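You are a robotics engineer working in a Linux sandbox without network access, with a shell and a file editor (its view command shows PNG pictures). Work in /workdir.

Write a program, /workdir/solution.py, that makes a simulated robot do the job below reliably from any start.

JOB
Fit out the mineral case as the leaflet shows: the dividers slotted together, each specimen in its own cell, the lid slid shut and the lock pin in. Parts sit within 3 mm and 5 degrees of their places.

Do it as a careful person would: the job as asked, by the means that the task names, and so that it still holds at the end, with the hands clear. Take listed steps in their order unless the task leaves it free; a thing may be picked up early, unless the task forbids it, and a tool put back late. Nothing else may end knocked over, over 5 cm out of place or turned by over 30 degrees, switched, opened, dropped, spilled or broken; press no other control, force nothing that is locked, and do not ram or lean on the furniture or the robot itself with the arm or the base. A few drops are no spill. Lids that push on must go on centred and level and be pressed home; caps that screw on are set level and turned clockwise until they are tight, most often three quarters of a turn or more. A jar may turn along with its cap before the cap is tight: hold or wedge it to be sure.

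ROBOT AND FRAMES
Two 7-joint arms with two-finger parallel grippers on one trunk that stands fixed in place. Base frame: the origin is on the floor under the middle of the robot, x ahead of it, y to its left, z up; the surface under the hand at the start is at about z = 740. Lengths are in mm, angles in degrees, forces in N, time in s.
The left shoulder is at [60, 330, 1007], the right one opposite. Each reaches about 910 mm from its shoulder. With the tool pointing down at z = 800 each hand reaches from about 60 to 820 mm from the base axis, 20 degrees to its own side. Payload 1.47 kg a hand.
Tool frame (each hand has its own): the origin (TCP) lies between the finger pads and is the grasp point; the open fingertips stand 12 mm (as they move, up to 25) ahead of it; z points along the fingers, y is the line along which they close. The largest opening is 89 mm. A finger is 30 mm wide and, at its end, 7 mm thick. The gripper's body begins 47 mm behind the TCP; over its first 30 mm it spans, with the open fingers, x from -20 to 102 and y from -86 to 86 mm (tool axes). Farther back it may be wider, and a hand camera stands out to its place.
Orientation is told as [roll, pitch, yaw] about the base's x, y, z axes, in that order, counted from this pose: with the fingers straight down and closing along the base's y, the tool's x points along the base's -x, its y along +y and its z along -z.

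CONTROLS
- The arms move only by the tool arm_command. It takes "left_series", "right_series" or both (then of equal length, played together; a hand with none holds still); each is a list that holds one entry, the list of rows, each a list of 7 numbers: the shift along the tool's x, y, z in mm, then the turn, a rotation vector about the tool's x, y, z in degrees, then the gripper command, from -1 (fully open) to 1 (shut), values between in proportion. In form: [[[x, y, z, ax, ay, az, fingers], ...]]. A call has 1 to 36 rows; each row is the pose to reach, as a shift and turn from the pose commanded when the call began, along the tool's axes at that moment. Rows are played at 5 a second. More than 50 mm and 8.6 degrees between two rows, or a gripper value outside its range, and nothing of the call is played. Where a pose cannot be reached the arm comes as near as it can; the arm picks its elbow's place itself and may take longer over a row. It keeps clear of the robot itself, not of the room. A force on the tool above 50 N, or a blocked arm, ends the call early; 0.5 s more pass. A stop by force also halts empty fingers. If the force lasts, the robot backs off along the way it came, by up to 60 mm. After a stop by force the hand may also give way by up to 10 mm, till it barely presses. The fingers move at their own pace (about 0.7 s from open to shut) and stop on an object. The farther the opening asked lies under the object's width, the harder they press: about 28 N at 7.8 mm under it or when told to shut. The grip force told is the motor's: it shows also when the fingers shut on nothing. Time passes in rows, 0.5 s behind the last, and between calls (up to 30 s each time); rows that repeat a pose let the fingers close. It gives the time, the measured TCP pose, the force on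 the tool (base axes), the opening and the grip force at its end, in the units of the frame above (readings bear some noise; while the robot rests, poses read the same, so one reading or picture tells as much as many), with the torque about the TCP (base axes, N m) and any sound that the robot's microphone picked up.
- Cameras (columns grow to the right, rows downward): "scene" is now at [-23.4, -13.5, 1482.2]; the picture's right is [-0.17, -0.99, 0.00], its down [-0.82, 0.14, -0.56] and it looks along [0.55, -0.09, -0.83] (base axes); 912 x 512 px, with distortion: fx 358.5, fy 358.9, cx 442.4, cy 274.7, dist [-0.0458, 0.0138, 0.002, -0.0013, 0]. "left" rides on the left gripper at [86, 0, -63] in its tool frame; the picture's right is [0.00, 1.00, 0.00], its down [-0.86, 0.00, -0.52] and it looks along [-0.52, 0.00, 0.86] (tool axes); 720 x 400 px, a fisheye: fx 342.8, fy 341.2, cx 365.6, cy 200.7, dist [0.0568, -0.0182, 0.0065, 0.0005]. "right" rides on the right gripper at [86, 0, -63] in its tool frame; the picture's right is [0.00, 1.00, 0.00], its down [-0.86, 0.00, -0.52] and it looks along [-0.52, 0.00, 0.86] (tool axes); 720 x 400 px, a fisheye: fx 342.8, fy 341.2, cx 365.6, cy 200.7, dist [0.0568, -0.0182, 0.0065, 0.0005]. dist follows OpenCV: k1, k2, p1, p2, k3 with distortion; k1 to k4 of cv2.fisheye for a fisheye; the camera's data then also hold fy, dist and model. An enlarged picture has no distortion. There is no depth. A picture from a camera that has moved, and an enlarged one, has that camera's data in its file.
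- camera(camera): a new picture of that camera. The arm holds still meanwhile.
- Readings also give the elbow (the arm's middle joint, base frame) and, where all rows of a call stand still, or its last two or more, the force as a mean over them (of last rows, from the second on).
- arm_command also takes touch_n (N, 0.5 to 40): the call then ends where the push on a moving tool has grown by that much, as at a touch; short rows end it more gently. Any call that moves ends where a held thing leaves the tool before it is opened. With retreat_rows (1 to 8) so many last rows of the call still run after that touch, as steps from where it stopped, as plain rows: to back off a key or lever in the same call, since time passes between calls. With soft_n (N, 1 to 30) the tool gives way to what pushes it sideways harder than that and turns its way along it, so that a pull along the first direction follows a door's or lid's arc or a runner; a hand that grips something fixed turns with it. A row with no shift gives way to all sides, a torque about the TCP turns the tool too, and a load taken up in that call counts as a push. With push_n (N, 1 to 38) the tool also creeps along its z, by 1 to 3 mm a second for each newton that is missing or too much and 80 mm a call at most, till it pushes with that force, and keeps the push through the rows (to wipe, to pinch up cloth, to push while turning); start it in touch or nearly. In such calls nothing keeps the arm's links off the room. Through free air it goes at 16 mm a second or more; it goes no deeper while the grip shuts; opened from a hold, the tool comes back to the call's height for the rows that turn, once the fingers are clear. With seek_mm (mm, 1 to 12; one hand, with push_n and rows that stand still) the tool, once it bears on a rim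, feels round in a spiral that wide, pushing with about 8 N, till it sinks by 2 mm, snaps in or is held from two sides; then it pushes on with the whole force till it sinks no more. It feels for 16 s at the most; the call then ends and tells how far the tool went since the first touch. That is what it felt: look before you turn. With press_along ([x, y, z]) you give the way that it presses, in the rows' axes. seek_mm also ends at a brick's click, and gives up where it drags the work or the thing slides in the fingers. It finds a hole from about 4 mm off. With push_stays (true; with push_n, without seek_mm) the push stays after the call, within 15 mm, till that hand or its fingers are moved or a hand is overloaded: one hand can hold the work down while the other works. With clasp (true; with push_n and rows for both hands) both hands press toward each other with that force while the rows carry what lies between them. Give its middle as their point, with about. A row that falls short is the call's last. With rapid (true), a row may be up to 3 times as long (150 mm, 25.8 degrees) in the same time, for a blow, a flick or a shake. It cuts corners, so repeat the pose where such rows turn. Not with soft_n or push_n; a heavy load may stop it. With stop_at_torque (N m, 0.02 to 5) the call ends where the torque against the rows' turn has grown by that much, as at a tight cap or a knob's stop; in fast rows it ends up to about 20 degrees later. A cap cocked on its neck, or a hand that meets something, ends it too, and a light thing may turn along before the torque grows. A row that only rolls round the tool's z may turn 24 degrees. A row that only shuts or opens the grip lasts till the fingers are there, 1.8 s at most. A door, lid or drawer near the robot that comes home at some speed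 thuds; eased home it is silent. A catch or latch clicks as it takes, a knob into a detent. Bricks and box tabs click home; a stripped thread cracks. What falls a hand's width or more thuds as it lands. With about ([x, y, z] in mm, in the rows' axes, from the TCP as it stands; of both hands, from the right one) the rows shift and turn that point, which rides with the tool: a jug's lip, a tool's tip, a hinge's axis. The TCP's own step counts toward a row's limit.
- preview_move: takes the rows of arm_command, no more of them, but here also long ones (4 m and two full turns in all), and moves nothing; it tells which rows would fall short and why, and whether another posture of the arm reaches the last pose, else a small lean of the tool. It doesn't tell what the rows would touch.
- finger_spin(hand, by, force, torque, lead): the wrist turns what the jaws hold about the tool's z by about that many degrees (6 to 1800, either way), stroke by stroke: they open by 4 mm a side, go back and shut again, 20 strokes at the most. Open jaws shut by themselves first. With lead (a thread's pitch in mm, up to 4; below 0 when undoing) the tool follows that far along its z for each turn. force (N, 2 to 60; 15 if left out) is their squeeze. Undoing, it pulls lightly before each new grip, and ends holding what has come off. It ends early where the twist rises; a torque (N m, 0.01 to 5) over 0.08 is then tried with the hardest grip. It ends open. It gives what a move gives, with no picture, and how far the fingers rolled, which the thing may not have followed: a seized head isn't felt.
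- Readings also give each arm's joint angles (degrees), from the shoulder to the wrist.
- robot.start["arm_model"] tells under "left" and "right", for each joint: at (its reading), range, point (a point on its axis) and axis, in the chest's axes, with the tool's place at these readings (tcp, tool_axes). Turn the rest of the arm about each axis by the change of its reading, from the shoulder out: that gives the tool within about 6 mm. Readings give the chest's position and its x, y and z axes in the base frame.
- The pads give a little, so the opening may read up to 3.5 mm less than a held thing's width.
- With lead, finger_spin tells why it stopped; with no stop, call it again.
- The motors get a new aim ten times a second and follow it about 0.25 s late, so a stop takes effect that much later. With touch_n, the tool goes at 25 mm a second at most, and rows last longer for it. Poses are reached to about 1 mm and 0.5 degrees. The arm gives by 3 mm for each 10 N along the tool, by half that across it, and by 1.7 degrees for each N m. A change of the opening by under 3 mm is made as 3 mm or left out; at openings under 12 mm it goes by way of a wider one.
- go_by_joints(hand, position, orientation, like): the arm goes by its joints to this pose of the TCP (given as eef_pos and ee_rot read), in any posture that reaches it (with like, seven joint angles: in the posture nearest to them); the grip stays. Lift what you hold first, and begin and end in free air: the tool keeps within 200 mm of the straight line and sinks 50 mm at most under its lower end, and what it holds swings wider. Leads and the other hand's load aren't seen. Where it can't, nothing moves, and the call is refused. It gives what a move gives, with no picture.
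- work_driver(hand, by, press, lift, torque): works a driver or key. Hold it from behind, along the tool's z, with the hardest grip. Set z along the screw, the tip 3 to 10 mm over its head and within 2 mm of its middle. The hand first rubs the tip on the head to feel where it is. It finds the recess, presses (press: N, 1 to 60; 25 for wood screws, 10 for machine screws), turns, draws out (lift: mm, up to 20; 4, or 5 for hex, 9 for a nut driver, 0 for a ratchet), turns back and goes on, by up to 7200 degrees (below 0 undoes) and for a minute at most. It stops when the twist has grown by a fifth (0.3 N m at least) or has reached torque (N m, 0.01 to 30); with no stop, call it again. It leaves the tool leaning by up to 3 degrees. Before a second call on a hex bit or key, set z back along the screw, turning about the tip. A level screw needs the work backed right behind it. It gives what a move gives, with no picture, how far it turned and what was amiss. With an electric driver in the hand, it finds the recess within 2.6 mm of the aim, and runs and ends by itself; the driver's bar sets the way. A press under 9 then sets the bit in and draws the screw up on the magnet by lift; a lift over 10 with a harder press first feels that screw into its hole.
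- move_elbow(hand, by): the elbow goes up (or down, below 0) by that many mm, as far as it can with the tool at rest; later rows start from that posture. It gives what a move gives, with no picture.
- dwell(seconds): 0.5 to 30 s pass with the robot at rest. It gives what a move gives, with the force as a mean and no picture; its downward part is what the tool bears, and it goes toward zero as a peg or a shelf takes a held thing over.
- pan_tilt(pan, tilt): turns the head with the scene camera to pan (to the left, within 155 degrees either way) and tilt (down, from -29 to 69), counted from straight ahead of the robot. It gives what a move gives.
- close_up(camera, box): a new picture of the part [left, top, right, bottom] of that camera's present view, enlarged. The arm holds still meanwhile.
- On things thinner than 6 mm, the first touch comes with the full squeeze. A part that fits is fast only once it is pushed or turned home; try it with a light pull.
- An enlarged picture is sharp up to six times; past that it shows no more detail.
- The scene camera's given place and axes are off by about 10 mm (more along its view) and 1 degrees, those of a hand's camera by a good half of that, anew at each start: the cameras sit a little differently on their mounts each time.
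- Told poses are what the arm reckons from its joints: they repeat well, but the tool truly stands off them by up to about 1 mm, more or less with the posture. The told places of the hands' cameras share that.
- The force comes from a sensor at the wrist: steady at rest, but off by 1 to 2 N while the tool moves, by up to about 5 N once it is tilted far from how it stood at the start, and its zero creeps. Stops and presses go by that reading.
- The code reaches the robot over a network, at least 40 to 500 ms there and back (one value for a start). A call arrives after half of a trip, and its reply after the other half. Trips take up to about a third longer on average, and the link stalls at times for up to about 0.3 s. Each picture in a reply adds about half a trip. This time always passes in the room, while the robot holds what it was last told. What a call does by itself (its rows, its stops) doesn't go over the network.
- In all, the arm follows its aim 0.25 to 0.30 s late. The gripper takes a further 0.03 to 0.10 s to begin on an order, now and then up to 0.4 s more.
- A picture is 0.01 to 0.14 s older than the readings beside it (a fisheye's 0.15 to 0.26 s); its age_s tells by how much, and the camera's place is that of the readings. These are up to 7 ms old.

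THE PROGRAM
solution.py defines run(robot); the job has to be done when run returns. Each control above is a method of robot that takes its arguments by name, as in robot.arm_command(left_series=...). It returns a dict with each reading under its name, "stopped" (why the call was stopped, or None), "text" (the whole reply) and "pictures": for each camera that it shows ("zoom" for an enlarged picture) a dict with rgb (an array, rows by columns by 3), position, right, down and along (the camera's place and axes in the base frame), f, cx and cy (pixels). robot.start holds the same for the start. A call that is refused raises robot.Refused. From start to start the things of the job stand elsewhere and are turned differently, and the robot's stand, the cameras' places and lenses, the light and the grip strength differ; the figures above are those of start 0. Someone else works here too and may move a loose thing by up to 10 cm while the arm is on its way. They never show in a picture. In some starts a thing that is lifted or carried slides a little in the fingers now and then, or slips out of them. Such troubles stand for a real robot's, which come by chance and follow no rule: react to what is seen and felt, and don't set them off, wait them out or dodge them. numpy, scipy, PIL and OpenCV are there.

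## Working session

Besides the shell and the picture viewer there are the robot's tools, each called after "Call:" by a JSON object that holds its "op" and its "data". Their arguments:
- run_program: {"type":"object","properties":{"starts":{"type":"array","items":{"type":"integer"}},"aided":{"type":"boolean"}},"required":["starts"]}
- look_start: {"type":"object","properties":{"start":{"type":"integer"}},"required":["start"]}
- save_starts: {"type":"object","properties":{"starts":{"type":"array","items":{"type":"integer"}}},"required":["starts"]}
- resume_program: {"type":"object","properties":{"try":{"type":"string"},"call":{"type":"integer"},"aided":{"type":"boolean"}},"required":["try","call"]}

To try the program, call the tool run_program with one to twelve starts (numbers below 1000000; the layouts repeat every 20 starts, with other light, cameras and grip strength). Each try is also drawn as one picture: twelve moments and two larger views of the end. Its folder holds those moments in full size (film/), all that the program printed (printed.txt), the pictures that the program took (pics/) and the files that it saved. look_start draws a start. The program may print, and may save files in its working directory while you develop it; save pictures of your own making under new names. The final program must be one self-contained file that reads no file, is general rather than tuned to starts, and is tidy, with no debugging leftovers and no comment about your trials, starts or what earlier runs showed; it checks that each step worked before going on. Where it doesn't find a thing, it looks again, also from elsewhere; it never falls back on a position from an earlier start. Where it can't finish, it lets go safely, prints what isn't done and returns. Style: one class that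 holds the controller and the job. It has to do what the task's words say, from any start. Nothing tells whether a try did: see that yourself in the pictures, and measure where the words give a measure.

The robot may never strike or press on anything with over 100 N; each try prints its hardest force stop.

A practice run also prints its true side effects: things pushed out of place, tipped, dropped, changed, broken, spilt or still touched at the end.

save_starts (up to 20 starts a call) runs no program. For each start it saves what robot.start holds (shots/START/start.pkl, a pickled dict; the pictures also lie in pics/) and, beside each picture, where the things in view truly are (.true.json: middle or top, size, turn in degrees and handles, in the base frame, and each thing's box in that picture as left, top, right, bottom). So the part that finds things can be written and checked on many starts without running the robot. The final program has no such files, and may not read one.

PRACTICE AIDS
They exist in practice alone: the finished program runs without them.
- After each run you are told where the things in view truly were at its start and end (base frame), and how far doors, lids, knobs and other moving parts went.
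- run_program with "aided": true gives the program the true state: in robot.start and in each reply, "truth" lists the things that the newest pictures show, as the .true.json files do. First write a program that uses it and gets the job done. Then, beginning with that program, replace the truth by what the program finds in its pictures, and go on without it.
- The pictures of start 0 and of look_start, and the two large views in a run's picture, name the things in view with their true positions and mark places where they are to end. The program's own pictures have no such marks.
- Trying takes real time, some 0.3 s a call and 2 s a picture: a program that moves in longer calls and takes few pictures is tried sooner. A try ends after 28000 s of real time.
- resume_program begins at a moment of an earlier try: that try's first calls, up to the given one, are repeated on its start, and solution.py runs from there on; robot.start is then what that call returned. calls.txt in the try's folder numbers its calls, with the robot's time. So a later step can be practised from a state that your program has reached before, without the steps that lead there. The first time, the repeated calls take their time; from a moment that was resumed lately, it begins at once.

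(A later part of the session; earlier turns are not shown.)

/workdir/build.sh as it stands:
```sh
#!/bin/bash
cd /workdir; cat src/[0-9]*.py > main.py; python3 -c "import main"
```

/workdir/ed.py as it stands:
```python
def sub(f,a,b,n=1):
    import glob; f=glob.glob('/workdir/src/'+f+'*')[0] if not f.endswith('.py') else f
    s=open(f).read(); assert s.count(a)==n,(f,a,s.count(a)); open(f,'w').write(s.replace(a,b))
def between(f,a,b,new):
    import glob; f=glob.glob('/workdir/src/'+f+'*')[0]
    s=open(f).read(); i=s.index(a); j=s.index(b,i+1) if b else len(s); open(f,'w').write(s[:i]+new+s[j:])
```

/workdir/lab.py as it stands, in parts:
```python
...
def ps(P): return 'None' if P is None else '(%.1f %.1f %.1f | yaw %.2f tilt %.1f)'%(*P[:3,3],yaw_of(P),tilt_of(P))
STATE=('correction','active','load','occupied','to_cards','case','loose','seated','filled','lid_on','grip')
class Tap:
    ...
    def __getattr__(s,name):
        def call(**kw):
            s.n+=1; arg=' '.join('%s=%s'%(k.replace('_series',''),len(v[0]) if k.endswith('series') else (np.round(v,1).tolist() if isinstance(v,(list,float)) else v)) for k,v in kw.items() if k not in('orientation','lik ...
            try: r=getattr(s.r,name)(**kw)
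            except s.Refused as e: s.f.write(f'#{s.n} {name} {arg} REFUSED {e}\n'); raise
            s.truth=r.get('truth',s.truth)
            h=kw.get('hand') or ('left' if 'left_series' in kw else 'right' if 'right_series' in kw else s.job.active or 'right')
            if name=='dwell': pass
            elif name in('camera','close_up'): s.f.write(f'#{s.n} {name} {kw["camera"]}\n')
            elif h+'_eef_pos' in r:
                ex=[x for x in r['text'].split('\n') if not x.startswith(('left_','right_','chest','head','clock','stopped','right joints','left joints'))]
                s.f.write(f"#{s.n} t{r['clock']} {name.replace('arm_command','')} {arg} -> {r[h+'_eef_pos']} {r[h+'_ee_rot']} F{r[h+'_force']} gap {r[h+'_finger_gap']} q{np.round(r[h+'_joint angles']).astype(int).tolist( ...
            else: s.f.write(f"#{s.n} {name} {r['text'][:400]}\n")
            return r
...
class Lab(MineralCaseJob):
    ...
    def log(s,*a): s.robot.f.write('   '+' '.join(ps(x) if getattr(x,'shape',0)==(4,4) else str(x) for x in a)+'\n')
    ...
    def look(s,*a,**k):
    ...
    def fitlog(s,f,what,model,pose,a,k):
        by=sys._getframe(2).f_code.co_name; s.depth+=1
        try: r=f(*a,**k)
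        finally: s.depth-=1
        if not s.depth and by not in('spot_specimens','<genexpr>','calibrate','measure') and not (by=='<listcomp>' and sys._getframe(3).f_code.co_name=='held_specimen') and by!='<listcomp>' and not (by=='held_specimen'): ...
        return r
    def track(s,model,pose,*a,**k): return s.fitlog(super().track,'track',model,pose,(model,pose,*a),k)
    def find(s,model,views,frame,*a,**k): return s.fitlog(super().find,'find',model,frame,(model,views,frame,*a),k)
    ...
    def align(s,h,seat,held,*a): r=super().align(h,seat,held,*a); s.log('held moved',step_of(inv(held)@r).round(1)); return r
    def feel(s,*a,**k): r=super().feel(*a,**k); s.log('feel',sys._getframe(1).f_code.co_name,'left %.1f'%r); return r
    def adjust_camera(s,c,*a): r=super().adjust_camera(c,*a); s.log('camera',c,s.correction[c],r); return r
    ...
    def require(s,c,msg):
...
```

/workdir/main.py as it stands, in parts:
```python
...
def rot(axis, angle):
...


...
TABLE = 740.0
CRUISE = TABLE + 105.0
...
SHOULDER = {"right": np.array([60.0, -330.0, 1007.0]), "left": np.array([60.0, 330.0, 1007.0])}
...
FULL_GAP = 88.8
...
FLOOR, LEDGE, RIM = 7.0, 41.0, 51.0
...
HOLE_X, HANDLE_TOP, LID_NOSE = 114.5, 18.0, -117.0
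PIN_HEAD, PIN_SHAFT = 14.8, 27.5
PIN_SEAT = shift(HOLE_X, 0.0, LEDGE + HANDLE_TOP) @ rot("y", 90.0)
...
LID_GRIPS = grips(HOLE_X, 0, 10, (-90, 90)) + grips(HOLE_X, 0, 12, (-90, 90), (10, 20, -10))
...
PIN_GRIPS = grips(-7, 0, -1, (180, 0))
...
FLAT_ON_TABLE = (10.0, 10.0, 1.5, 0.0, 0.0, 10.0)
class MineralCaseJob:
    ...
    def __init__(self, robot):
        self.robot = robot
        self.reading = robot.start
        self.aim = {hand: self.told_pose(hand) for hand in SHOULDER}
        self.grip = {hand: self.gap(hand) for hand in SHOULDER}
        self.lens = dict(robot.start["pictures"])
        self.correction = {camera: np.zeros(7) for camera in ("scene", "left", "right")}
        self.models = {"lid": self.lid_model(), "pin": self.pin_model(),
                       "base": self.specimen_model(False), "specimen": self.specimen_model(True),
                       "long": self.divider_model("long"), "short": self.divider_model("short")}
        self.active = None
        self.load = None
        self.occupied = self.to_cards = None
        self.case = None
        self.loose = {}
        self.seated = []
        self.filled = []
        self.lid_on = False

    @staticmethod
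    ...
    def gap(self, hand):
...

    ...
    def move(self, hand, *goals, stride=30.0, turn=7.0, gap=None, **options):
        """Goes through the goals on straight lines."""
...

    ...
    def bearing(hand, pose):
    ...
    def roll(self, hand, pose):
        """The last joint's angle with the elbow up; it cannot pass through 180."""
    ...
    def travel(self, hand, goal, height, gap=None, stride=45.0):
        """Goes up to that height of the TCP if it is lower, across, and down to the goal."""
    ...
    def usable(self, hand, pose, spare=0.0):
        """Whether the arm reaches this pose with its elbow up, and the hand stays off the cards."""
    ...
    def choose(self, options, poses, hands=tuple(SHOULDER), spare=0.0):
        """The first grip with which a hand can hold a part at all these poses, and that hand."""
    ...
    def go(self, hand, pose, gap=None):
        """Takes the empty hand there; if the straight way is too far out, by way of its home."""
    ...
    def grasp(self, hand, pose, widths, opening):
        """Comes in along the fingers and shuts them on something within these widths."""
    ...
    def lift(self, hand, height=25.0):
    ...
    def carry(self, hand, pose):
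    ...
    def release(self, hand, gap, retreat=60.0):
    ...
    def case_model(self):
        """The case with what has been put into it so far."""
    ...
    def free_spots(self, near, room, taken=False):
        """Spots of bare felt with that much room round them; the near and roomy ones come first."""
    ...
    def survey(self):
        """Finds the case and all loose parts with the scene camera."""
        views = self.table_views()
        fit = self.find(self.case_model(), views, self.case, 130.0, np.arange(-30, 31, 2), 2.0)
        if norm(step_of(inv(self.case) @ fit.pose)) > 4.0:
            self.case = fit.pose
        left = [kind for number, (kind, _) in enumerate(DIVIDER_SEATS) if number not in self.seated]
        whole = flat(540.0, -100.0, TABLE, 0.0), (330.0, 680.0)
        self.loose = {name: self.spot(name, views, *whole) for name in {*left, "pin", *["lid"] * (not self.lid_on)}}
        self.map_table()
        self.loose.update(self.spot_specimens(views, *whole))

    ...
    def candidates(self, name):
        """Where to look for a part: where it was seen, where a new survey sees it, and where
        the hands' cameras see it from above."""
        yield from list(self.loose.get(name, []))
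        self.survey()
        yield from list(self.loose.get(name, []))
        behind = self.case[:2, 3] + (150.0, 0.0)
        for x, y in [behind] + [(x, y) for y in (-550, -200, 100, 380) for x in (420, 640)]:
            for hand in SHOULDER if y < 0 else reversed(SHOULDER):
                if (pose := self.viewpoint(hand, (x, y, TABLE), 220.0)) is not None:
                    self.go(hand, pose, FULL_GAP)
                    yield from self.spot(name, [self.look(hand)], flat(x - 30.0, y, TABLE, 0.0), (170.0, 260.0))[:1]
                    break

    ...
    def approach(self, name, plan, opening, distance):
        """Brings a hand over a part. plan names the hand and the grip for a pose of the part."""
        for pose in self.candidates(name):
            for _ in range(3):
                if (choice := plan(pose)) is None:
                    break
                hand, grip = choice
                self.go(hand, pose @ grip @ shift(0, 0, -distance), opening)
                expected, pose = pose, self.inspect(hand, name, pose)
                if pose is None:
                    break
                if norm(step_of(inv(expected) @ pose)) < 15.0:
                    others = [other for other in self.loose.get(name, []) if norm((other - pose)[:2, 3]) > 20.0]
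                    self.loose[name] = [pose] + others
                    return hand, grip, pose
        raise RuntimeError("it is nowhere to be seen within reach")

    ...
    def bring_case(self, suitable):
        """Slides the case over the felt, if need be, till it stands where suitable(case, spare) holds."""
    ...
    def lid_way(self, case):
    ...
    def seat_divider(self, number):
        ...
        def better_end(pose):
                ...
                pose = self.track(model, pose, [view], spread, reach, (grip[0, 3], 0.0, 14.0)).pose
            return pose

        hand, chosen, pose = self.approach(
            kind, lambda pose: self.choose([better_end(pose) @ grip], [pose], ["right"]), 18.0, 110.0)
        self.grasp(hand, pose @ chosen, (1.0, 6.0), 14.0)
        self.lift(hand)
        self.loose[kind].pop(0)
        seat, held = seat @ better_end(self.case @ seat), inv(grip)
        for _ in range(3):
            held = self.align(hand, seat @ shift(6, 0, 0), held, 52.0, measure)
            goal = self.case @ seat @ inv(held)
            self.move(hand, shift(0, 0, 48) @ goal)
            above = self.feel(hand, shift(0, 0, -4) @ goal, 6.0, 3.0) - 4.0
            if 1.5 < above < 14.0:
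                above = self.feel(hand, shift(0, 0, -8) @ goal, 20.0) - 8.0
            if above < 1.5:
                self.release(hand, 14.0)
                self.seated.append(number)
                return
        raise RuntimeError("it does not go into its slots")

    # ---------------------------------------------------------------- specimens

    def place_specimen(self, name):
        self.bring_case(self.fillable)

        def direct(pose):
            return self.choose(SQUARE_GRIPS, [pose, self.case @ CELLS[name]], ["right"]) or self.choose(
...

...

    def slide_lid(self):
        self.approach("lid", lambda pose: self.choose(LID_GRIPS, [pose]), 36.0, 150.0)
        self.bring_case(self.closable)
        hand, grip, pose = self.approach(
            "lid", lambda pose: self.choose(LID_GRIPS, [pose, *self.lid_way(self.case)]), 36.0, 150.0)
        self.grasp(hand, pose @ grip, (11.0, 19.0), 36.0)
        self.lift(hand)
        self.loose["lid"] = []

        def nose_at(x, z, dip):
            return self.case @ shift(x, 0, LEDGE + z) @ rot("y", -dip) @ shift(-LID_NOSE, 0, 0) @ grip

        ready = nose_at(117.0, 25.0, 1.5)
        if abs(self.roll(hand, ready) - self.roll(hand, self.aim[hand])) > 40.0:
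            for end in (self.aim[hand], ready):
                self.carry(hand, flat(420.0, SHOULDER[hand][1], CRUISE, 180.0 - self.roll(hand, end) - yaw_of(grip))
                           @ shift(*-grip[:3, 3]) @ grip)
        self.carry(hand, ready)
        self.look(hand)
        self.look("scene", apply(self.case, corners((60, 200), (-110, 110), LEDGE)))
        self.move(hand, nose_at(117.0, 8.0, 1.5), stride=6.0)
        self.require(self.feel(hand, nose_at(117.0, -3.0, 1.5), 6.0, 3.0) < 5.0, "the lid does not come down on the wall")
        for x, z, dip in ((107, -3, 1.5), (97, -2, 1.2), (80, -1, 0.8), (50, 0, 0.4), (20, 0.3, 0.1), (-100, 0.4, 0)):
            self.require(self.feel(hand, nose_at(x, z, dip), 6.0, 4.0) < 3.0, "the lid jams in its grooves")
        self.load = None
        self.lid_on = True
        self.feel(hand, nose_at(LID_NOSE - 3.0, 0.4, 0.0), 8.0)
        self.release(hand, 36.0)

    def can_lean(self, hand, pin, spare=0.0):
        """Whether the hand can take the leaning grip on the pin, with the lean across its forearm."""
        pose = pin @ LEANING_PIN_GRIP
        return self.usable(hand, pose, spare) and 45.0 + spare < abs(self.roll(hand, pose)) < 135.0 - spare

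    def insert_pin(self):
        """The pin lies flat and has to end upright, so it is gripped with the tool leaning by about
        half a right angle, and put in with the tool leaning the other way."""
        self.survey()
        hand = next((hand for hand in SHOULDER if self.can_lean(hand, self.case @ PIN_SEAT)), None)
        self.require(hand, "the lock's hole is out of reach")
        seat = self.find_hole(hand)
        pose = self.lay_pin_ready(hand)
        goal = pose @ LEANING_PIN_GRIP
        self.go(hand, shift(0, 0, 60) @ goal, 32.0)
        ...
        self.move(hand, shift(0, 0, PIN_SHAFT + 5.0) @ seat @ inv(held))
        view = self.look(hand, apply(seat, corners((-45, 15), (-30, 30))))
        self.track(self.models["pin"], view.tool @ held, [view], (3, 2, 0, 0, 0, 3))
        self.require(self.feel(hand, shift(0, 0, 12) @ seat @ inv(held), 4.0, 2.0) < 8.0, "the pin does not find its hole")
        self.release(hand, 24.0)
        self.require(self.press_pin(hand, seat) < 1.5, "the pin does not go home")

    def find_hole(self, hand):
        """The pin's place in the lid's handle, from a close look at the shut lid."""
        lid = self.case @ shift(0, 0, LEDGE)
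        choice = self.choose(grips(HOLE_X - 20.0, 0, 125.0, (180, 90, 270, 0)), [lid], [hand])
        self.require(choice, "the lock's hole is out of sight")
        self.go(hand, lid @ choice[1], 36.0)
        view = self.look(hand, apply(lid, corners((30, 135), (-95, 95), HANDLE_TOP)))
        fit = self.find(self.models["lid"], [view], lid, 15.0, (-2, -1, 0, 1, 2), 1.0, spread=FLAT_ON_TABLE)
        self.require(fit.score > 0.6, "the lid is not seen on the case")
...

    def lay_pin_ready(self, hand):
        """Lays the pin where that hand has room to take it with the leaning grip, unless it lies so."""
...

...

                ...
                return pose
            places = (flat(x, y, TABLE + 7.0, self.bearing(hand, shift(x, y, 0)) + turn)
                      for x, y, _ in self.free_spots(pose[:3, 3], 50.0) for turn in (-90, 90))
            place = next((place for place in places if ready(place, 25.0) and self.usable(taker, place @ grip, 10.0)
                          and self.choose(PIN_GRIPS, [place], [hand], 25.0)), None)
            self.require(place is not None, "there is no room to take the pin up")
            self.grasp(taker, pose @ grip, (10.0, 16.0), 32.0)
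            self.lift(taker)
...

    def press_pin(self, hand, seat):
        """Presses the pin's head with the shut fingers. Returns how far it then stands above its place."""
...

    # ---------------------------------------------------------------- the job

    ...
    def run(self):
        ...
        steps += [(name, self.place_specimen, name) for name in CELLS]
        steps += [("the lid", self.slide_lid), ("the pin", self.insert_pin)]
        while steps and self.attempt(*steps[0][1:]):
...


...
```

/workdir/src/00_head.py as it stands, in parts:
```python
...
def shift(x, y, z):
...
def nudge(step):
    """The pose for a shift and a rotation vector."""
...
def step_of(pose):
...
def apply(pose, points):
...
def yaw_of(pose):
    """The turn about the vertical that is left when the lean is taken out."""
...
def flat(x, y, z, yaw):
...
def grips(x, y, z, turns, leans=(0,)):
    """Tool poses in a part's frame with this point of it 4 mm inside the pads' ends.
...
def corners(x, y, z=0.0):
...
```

View /workdir/pics/a.png

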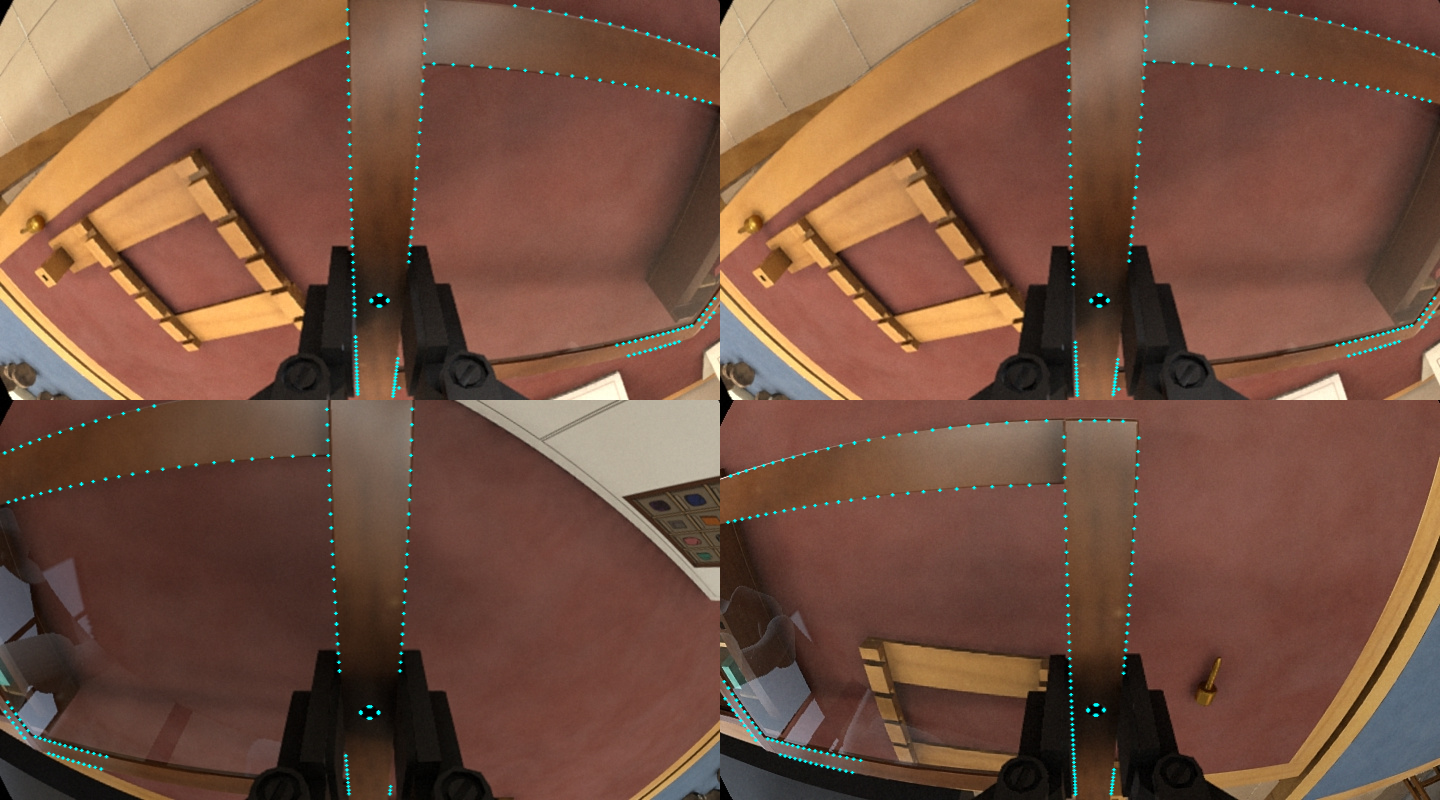

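```bash
cd /workdir; python3 - <<'E'
from ed import *
# divider: slanted entry, one try per grip
between('80','        seat, held = seat @ better_end','    # ---------------------------------------------------------------- specimens','''        seat = seat @ better_end(self.case @ seat)
        held = self.align(hand, seat @ shift(6, 0, 0), inv(grip), 58.0, measure)

        def hover(along, height, dip):
            return self.case @ seat @ shift(along - half, 0, height) @ rot("y", -dip) @ shift(half, 0, 0) @ inv(held)

        # It has 1 mm of play between the walls, so its ends go in one after the other.
        dip = np.degrees(12.0 / (2.0 * half))
        self.move(hand, hover(2.5, 50.0, dip))
        entered = self.move(hand, hover(2.5, 39.0, dip), hover(-1.0, 38.0, dip), hover(-1.0, 27.0, dip),
                            hover(0.0, 26.0, 0.0), stride=1.8, turn=1.5, touch_n=6.0)
        above = self.feel(hand, hover(0.0, -4.0, 0.0), 6.0, 3.0) - 4.0 if entered else 26.0
        if 1.5 < above < 14.0:
            above = self.feel(hand, hover(0.0, -8.0, 0.0), 20.0) - 8.0
        self.require(above < 1.5, "it does not go into its slots")
        self.release(hand, 14.0)
        self.seated.append(number)

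''')
between('80','    def slide_lid(self):','    def can_lean','''    def slide_lid(self):
        if not self.lid_on:
            self.enter_lid()
        for _ in range(3):
            lid = self.sight_lid()
            out = apply(inv(self.case), lid[:3, 3])[0]
            if out < 1.2:
                return
            choice = self.choose(LID_GRIPS, [lid, self.case @ shift(0, 0, LEDGE)])
            self.require(choice, "the lid's handle is out of reach")
            hand, grip = choice
            self.go(hand, lid @ grip @ shift(0, 0, -40), 36.0)
            self.grasp(hand, lid @ grip, (11.0, 19.0), 36.0)
            self.load = None
            self.feel(hand, self.case @ shift(-3.0, 0, LEDGE) @ grip, 12.0, 4.0)
            self.release(hand, 36.0)
        raise RuntimeError("the lid does not shut")

    def enter_lid(self):
        """Takes the lid by its handle, leads its nose into the grooves and slides it along them."""
        self.approach("lid", lambda pose: self.choose(LID_GRIPS, [pose]), 36.0, 150.0)
        self.bring_case(self.closable)
        hand, grip, pose = self.approach(
            "lid", lambda pose: self.choose(LID_GRIPS, [pose, *self.lid_way(self.case)]), 36.0, 150.0)
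        self.grasp(hand, pose @ grip, (11.0, 19.0), 36.0)
        self.lift(hand)

        def nose_at(x, z, dip):
            return self.case @ shift(x, 0, LEDGE + z) @ rot("y", -dip) @ shift(-LID_NOSE, 0, 0) @ grip

        ready = nose_at(130.0, 25.0, 1.5)
        if abs(self.roll(hand, ready) - self.roll(hand, self.aim[hand])) > 40.0:
            for end in (self.aim[hand], ready):
                self.carry(hand, flat(420.0, SHOULDER[hand][1], CRUISE, 180.0 - self.roll(hand, end) - yaw_of(grip))
                           @ shift(*-grip[:3, 3]) @ grip)
        self.carry(hand, ready)
        view = self.look(hand)
        grip = inv(self.held_lid(view, view.tool @ inv(grip))) @ view.tool
        self.move(hand, nose_at(130.0, 5.0, 1.5), stride=7.0)
        for x, z, dip in ((111, 5, 1.5), (111, -3, 1.5), (97, -2, 1.2), (80, -1, 0.8), (50, 0, 0.4), (20, 0.3, 0.1),
                          (-100, 0.4, 0)):
            if self.feel(hand, nose_at(x, z, dip), 6.0, 3.0 if x > 90 else 4.0) > 3.0:
                self.lid_on = self.gap(hand) < 1.5 and x < 80
                if self.gap(hand) > 1.5:
                    self.move(hand, nose_at(max(x, 20), z, dip), nose_at(135.0, 0.0, 0.5), stride=6.0)
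                raise RuntimeError("the lid does not run in its grooves")
        self.load = None
        self.lid_on = True
        self.feel(hand, nose_at(LID_NOSE - 2.5, 0.4, 0.0), 8.0)
        self.release(hand, 36.0)

    def held_lid(self, view, pose):
        handle = shift(HOLE_X, 0.0, 10.0)
        starts = [(0, y, z, roll, 0, 0) for roll in (0, 2, -2, 4, -4, 6, -6) for z in (0, -3, -6) for y in (0, 3, -3)]
        fits = [self.track(self.models["lid"], pose @ handle @ nudge(start) @ inv(handle), [view],
                           (1, 3, 3, 0, 0.1, 0.1), 1.5, handle[:3, 3]) for start in starts]
        return max(fits, key=lambda fit: fit.score - 0.02 * norm(step_of(inv(pose) @ fit.pose))).pose

    def sight_lid(self, hands=tuple(SHOULDER)):
        """Finds the case again, and returns the pose of the lid in its grooves."""
        lid = self.case @ shift(0, 0, LEDGE)
        choice = self.choose(grips(HOLE_X - 30.0, 0, 140.0, (180, 90, 270, 0)), [lid], hands)
        self.require(choice, "the lid is out of sight")
        hand, above = choice
        self.go(hand, lid @ above, FULL_GAP)
        view = self.look(hand)
        fit = self.find(self.case_model(), [view], self.case, 15.0, (-2, -1, 0, 1, 2), 1.0, spread=FLAT_ON_TABLE)
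        self.require(fit.score > 0.5, "the case is not where it was")
        self.case = flat(*fit.pose[:2, 3], TABLE, yaw_of(fit.pose))
        fit = self.find(self.models["lid"], [view], fit.pose @ shift(110, 0, LEDGE), (115.0, 3.0), (0,), 1.0, 6,
                        (10, 1, 0, 0, 0, 0.5))
        self.require(fit.score > 0.5, "the lid is not seen in its grooves")
        return flat(*fit.pose[:2, 3], TABLE + LEDGE, yaw_of(fit.pose))

''')
sub('80','''        seat = self.find_hole(hand)
''','''        seat = self.sight_lid([hand]) @ shift(0, 0, -LEDGE) @ PIN_SEAT
''')
between('80','''        view = self.look(hand, apply(seat, corners((-45, 15), (-30, 30))))
        self.track(''','    def lay_pin_ready','''        view = self.look(hand, apply(seat, corners((-45, 15), (-30, 30))))
        held = inv(view.tool) @ self.track(self.models["pin"], view.tool @ held, [view], (5, 2, 0, 0, 0, 3), 4.0).pose
        for miss in [0.0] + [radius * 1j ** quarter for radius in (2.0, 2.5 + 2.5j, 4.5) for quarter in range(4)]:
            goal = seat @ shift(0, miss.imag, miss.real) @ inv(held)
            self.move(hand, shift(0, 0, PIN_SHAFT + 4.0) @ goal)
            if self.feel(hand, shift(0, 0, 12) @ goal, 4.0, 2.0) < 6.0:
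                break
            self.move(hand, shift(0, 0, 6) @ self.aim[hand])
        else:
            raise RuntimeError("the pin does not find its hole")
        self.require(self.gap(hand) > 1.5, "it was lost on the way")
        self.release(hand, 24.0)

''')
sub('80','''            self.require(place is not None, "there is no room to take the pin up")
''','''            if place is None and taker != hand:
                place = next((place for place in places if self.usable(taker, place @ grip, 10.0)
                              and self.choose(PIN_GRIPS, [place], [hand], 25.0)), None)
            self.require(place is not None, "there is no room to take the pin up")
''')
sub('80','''            places = (flat(x, y, TABLE + 7.0, self.bearing(hand, shift(x, y, 0)) + turn)
                      for x, y, _ in self.free_spots(pose[:3, 3], 50.0) for turn in (-90, 90))
''','''            places = [flat(x, y, TABLE + 7.0, self.bearing(hand, shift(x, y, 0)) + turn)
                      for x, y, _ in self.free_spots(pose[:3, 3], 50.0) for turn in (-90, 90)]
''')
sub('80','''        for _ in range(3):
            taker, grip, pose''','''        for _ in range(4):
            taker, grip, pose''')
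between('80','    def press_pin','    # ---------------------------------------------------------------- the job','''    def press_pin(self):
        """Presses where the pin's head belongs with the shut fingers. Returns how far it then stands
        above its place; if there is no pin, that is below zero."""
        top = grips(HOLE_X, 0, LEDGE + HANDLE_TOP + PIN_HEAD + 3.0, (180, 90, 270, 0))
        choice = self.choose(top, [self.case], [self.active, *SHOULDER])
        self.require(choice, "the pin's head is out of reach")
        hand, goal = choice[0], self.case @ choice[1]
        self.go(hand, shift(0, 0, 30) @ goal, 0.0)
        above = self.feel(hand, shift(0, 0, -7) @ goal, 6.0) - 7.0
        if above > 1.5:
            self.feel(hand, shift(0, 0, -12) @ goal, 30.0)
            self.move(hand, shift(0, 0, 5) @ self.aim[hand])
            above = self.feel(hand, shift(0, 0, -7) @ goal, 6.0) - 7.0
        self.move(hand, shift(0, 0, 50) @ goal)
        return above

''')
sub('80','''    def insert_pin(self):
''','''    def lock_lid(self):
        if not self.pin_in:
            self.insert_pin()
        above = self.press_pin()
        self.pin_in = above > -5.0
        self.require(abs(above) < 2.5, "the pin is not home")

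    def insert_pin(self):
''')
sub('80','("the pin", self.insert_pin)','("the pin", self.lock_lid)')
sub('80','''        self.release(hand, 24.0)
''','''        self.release(hand, 24.0)
        self.pin_in = True
''')
sub('10','        self.lid_on = False\n','        self.lid_on = self.pin_in = False\n')
sub('70','''            self.go(hand, pose, FULL_GAP)
            view = self.look(hand, apply(case, 1.2''','''            if not self.travel(hand, pose, CRUISE, FULL_GAP) and norm((self.aim[hand] - pose)[:3, 3]) > 40.0:
                continue
            view = self.look(hand, apply(case, 1.2''')
sub('60','''        if norm(step_of(inv(self.case) @ fit.pose)) > 4.0:
''','''        if norm(step_of(inv(self.case) @ fit.pose)) > (12.0 if self.lid_on else 4.0):
''')
sub('lab.py',"'lid_on','grip')","'lid_on','pin_in','grip')")
sub('lab.py',"F{r[h+'_force']} gap","F{r[h+'_force']} {'T'+str(r[h+'_torque']) if norm(r[h+'_force'])>2 else ''} gap")
sub('lab.py',"and not (by=='held_specimen')","and by not in('held_specimen','held_lid')")
sub('lab.py',"    def feel(s,","    def held_lid(s,v,p): r=super().held_lid(v,p); s.log('held lid',step_of(inv(p)@r).round(1)); return r\n    def feel(s,")
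E
./build.sh; cat solution.py
```

```text
import sys; sys.path.insert(0,'/workdir')
from lab import Lab
def run(robot): Lab(robot).run()
```

```bash
cd /workdir; python3 - <<'E'
from ed import *
sub('80','hover(-1.0, 38.0, dip), hover(-1.0, 27.0, dip)','hover(-0.7, 38.0, dip), hover(-0.7, 27.0, dip)')
sub('80','[self.active, *SHOULDER])','sorted(SHOULDER, key=lambda hand: hand != self.active))')
E
./build.sh; cat > sm <<'E'
#!/bin/bash
# sm RUN: troubles per start
for d in /workdir/runs/$1*; do echo "## $(basename $d) calls $(grep -c '^#' $d/log.txt) slips $(grep -c 'left the tool' $d/log.txt)"; awk '/=====/{s=$2 $3} /TROUBLE/{print "  " s, NR, $0} /Traceback|Error/{print}' $d/log.txt | cut -c1-150 | head -${2:-8}; done
E
chmod +x sm
```

```text
(no output)
```

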